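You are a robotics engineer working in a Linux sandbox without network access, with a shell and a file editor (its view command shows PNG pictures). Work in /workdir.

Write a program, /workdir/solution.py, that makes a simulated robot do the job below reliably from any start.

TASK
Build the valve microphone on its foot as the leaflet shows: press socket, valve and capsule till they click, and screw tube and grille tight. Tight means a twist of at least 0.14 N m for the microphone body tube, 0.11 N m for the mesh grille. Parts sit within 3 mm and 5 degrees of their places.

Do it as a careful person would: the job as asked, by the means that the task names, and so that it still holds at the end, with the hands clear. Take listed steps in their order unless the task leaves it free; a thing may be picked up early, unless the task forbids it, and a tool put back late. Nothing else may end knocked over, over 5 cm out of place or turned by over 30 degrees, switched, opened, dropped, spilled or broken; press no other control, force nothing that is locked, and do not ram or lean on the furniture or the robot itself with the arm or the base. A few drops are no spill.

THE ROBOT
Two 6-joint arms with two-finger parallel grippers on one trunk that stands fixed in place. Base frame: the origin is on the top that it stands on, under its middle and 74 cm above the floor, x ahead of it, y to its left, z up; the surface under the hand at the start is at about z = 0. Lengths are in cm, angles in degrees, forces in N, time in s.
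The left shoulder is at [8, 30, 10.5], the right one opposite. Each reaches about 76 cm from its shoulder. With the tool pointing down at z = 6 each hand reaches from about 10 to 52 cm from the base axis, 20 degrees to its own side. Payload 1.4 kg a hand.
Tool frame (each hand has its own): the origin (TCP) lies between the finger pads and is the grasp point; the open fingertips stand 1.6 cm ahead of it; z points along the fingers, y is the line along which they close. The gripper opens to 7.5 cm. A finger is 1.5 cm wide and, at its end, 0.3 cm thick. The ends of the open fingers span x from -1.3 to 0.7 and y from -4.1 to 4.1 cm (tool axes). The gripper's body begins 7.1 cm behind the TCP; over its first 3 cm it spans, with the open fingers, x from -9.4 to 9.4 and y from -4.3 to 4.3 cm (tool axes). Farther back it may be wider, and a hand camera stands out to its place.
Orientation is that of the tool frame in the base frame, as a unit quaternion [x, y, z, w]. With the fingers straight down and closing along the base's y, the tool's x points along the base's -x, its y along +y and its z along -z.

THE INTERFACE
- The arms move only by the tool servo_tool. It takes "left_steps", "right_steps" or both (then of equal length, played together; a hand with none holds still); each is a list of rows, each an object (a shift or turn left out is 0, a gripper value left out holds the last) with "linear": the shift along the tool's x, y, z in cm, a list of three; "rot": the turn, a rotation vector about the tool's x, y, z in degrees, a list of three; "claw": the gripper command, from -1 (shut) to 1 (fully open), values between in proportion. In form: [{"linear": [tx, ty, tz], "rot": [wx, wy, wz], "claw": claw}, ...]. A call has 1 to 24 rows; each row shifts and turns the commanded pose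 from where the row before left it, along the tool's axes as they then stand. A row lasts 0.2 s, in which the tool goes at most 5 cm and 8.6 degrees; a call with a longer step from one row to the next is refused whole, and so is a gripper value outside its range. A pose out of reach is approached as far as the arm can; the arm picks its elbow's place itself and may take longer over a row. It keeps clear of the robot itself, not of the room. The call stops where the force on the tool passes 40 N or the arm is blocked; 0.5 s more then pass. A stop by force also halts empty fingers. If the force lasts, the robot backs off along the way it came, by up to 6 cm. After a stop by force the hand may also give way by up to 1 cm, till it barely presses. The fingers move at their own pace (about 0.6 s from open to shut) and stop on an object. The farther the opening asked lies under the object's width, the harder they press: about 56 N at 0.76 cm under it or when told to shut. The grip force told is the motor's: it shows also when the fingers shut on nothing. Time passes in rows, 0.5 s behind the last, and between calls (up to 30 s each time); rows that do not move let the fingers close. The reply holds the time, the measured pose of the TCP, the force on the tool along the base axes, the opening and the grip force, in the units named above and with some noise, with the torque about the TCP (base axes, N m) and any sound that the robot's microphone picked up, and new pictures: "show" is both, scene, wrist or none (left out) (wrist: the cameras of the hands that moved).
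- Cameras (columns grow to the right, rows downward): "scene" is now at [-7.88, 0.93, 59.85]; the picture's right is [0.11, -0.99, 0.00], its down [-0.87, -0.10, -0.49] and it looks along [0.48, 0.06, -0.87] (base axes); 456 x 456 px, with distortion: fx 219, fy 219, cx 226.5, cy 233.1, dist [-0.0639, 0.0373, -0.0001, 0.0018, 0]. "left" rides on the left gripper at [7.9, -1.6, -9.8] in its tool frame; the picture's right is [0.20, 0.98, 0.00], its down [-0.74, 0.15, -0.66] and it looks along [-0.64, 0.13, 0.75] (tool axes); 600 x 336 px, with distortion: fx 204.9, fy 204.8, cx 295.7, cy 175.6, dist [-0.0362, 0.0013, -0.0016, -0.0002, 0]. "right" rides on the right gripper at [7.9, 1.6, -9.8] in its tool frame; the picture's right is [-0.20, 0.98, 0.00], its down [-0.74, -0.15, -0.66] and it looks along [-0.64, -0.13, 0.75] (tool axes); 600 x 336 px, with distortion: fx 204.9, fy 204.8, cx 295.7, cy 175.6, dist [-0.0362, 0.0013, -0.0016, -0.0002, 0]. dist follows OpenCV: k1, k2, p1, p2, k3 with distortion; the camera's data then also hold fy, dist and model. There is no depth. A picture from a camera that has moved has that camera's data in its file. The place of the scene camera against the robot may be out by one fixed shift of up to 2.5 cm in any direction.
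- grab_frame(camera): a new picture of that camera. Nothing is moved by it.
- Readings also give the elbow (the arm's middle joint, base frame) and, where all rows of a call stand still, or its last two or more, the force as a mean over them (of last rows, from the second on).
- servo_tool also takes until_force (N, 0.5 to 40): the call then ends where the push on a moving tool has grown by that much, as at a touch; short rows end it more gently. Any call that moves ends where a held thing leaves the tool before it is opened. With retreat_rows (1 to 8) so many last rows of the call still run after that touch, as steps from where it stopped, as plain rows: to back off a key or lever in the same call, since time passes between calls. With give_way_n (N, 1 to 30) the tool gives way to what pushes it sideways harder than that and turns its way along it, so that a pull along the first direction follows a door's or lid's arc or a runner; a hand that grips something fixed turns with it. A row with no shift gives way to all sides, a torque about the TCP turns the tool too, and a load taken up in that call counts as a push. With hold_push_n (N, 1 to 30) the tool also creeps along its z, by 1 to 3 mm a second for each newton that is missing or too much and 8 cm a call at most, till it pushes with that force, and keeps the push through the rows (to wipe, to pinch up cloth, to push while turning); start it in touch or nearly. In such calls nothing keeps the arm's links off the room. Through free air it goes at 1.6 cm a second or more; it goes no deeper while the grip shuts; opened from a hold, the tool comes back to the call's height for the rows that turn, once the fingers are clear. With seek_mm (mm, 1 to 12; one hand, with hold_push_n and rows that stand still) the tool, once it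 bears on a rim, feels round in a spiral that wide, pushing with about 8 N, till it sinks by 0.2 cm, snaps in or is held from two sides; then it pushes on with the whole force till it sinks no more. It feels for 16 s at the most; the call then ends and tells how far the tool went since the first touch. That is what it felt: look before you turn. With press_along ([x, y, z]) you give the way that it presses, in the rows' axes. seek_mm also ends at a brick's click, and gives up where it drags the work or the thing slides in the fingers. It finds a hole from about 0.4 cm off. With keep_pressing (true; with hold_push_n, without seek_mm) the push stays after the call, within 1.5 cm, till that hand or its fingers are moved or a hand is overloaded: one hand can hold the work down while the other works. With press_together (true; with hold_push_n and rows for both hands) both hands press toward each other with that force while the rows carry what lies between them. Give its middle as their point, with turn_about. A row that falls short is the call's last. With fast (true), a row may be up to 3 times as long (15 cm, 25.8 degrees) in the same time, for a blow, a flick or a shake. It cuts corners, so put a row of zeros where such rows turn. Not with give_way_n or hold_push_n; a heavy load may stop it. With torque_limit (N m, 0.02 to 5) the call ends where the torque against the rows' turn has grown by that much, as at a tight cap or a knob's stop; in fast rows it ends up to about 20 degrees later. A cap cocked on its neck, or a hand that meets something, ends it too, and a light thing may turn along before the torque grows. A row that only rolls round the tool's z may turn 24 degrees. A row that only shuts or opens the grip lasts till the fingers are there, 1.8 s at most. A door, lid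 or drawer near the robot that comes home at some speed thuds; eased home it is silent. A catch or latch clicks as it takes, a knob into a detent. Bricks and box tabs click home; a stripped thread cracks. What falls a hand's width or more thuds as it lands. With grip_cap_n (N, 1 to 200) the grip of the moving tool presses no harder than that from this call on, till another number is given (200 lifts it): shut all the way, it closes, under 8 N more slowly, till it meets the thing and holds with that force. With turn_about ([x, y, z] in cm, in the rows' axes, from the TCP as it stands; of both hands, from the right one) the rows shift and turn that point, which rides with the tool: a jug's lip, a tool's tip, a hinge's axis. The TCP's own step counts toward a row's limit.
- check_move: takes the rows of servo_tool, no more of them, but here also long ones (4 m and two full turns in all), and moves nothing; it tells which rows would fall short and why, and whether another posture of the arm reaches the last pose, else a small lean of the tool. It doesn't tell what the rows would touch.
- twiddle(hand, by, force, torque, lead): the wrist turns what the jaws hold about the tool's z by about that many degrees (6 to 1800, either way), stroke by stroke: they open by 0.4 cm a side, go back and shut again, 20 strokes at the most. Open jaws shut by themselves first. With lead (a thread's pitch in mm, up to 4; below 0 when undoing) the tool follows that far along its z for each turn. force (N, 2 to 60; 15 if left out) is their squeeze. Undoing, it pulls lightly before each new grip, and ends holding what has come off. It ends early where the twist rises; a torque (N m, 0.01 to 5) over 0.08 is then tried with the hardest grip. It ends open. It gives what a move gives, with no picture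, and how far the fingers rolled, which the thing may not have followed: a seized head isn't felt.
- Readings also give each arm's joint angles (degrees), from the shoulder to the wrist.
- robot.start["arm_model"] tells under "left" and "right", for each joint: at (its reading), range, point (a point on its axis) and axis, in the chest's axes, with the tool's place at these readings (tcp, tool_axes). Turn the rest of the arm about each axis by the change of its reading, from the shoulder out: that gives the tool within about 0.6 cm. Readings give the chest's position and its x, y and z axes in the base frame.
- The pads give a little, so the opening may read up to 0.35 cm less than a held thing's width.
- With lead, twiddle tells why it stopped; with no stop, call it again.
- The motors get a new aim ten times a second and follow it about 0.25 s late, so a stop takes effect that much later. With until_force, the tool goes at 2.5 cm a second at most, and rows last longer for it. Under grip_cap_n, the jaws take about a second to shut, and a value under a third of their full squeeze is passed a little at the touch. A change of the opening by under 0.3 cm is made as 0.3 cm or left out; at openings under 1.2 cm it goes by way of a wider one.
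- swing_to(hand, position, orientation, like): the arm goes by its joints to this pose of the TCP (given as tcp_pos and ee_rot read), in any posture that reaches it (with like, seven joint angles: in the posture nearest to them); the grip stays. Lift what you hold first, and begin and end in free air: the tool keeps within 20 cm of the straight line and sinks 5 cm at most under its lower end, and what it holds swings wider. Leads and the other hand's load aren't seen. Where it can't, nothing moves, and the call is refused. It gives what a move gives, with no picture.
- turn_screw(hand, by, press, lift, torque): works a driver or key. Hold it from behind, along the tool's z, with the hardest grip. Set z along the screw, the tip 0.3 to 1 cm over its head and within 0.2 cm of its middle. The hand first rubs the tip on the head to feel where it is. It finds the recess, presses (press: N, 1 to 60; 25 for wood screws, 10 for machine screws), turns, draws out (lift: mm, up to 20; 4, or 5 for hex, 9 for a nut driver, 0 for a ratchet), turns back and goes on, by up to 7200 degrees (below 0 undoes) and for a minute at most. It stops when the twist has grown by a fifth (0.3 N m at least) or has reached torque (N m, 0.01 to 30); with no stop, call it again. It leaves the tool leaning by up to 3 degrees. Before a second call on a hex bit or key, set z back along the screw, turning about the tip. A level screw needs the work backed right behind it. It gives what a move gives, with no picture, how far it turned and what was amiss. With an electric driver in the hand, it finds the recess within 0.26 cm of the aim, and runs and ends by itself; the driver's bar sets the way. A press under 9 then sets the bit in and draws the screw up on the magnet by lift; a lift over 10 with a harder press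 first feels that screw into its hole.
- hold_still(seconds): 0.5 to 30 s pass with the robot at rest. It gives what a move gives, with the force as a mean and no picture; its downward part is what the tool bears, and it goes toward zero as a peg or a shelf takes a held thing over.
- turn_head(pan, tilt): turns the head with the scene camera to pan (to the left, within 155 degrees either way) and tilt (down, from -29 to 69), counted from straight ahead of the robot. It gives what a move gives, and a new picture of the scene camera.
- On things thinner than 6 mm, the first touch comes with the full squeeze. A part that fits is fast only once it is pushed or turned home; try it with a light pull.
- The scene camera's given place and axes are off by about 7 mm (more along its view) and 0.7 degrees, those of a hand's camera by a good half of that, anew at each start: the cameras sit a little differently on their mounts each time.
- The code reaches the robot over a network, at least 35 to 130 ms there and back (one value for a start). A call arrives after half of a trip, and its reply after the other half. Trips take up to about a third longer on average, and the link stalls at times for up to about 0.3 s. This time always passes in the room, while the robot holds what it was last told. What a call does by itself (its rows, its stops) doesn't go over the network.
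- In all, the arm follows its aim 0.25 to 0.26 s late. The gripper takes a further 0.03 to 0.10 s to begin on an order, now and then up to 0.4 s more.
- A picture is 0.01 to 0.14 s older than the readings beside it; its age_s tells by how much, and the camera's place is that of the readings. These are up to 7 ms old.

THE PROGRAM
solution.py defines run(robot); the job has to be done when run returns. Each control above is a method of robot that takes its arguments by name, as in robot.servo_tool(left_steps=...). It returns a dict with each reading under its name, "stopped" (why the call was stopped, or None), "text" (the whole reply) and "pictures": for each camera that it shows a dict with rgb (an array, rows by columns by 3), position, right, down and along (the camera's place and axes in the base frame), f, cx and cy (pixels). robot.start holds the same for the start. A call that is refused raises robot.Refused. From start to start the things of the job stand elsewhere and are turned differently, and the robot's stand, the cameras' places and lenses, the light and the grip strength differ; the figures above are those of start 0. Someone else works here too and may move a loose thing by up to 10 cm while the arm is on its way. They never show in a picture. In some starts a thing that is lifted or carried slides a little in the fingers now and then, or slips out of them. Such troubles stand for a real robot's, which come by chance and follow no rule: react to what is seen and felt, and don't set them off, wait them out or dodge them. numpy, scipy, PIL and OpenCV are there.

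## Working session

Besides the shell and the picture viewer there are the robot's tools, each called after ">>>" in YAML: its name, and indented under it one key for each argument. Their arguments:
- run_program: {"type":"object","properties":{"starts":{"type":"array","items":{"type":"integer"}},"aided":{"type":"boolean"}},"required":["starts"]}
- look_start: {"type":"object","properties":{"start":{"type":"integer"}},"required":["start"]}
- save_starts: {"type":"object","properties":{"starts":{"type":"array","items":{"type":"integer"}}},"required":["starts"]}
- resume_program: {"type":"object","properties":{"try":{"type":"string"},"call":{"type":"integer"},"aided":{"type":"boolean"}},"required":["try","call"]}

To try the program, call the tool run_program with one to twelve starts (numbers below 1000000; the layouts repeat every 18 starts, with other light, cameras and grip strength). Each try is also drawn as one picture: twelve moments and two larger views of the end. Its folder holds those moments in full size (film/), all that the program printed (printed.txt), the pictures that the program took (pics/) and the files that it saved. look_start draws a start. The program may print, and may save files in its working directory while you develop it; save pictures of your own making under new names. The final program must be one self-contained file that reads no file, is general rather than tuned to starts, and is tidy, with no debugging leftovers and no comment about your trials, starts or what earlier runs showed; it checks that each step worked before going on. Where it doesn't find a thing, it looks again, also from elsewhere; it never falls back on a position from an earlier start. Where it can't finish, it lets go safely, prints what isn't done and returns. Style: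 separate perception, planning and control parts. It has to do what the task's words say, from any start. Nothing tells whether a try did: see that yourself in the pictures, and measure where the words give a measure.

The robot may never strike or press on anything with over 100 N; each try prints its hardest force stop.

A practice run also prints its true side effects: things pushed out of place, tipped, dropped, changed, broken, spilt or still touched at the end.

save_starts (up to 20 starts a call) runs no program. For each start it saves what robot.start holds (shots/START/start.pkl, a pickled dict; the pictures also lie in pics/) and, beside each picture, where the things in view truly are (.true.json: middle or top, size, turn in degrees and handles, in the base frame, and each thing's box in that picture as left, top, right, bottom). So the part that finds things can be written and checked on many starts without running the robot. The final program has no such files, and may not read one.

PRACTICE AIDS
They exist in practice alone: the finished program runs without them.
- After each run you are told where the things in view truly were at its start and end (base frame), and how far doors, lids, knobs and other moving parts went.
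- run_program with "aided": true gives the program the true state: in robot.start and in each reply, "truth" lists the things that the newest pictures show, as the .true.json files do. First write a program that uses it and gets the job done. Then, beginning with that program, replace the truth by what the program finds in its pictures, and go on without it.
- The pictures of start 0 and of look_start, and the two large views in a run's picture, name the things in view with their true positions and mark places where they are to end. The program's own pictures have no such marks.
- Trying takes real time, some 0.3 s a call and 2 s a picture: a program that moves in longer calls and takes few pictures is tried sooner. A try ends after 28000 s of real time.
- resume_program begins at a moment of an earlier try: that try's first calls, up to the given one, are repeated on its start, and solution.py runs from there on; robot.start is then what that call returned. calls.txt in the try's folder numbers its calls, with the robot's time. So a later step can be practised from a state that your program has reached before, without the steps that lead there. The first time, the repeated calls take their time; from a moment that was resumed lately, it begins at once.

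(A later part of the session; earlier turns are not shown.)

View /tmp/a.png

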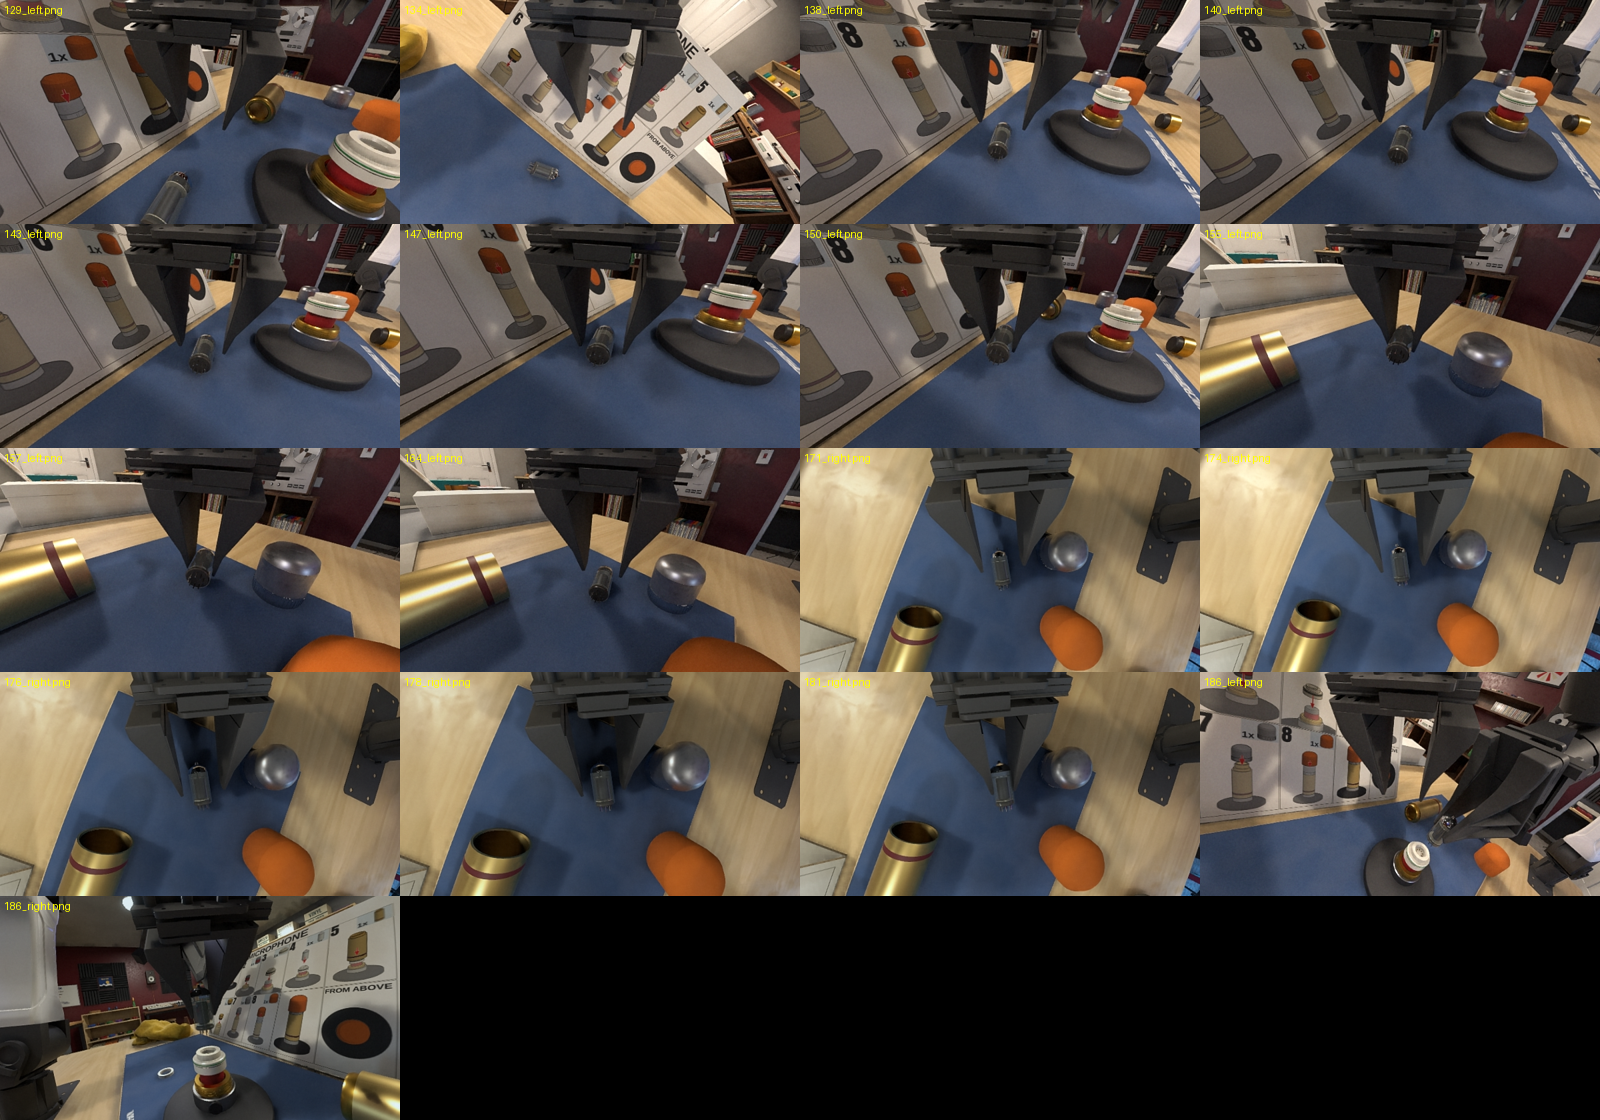

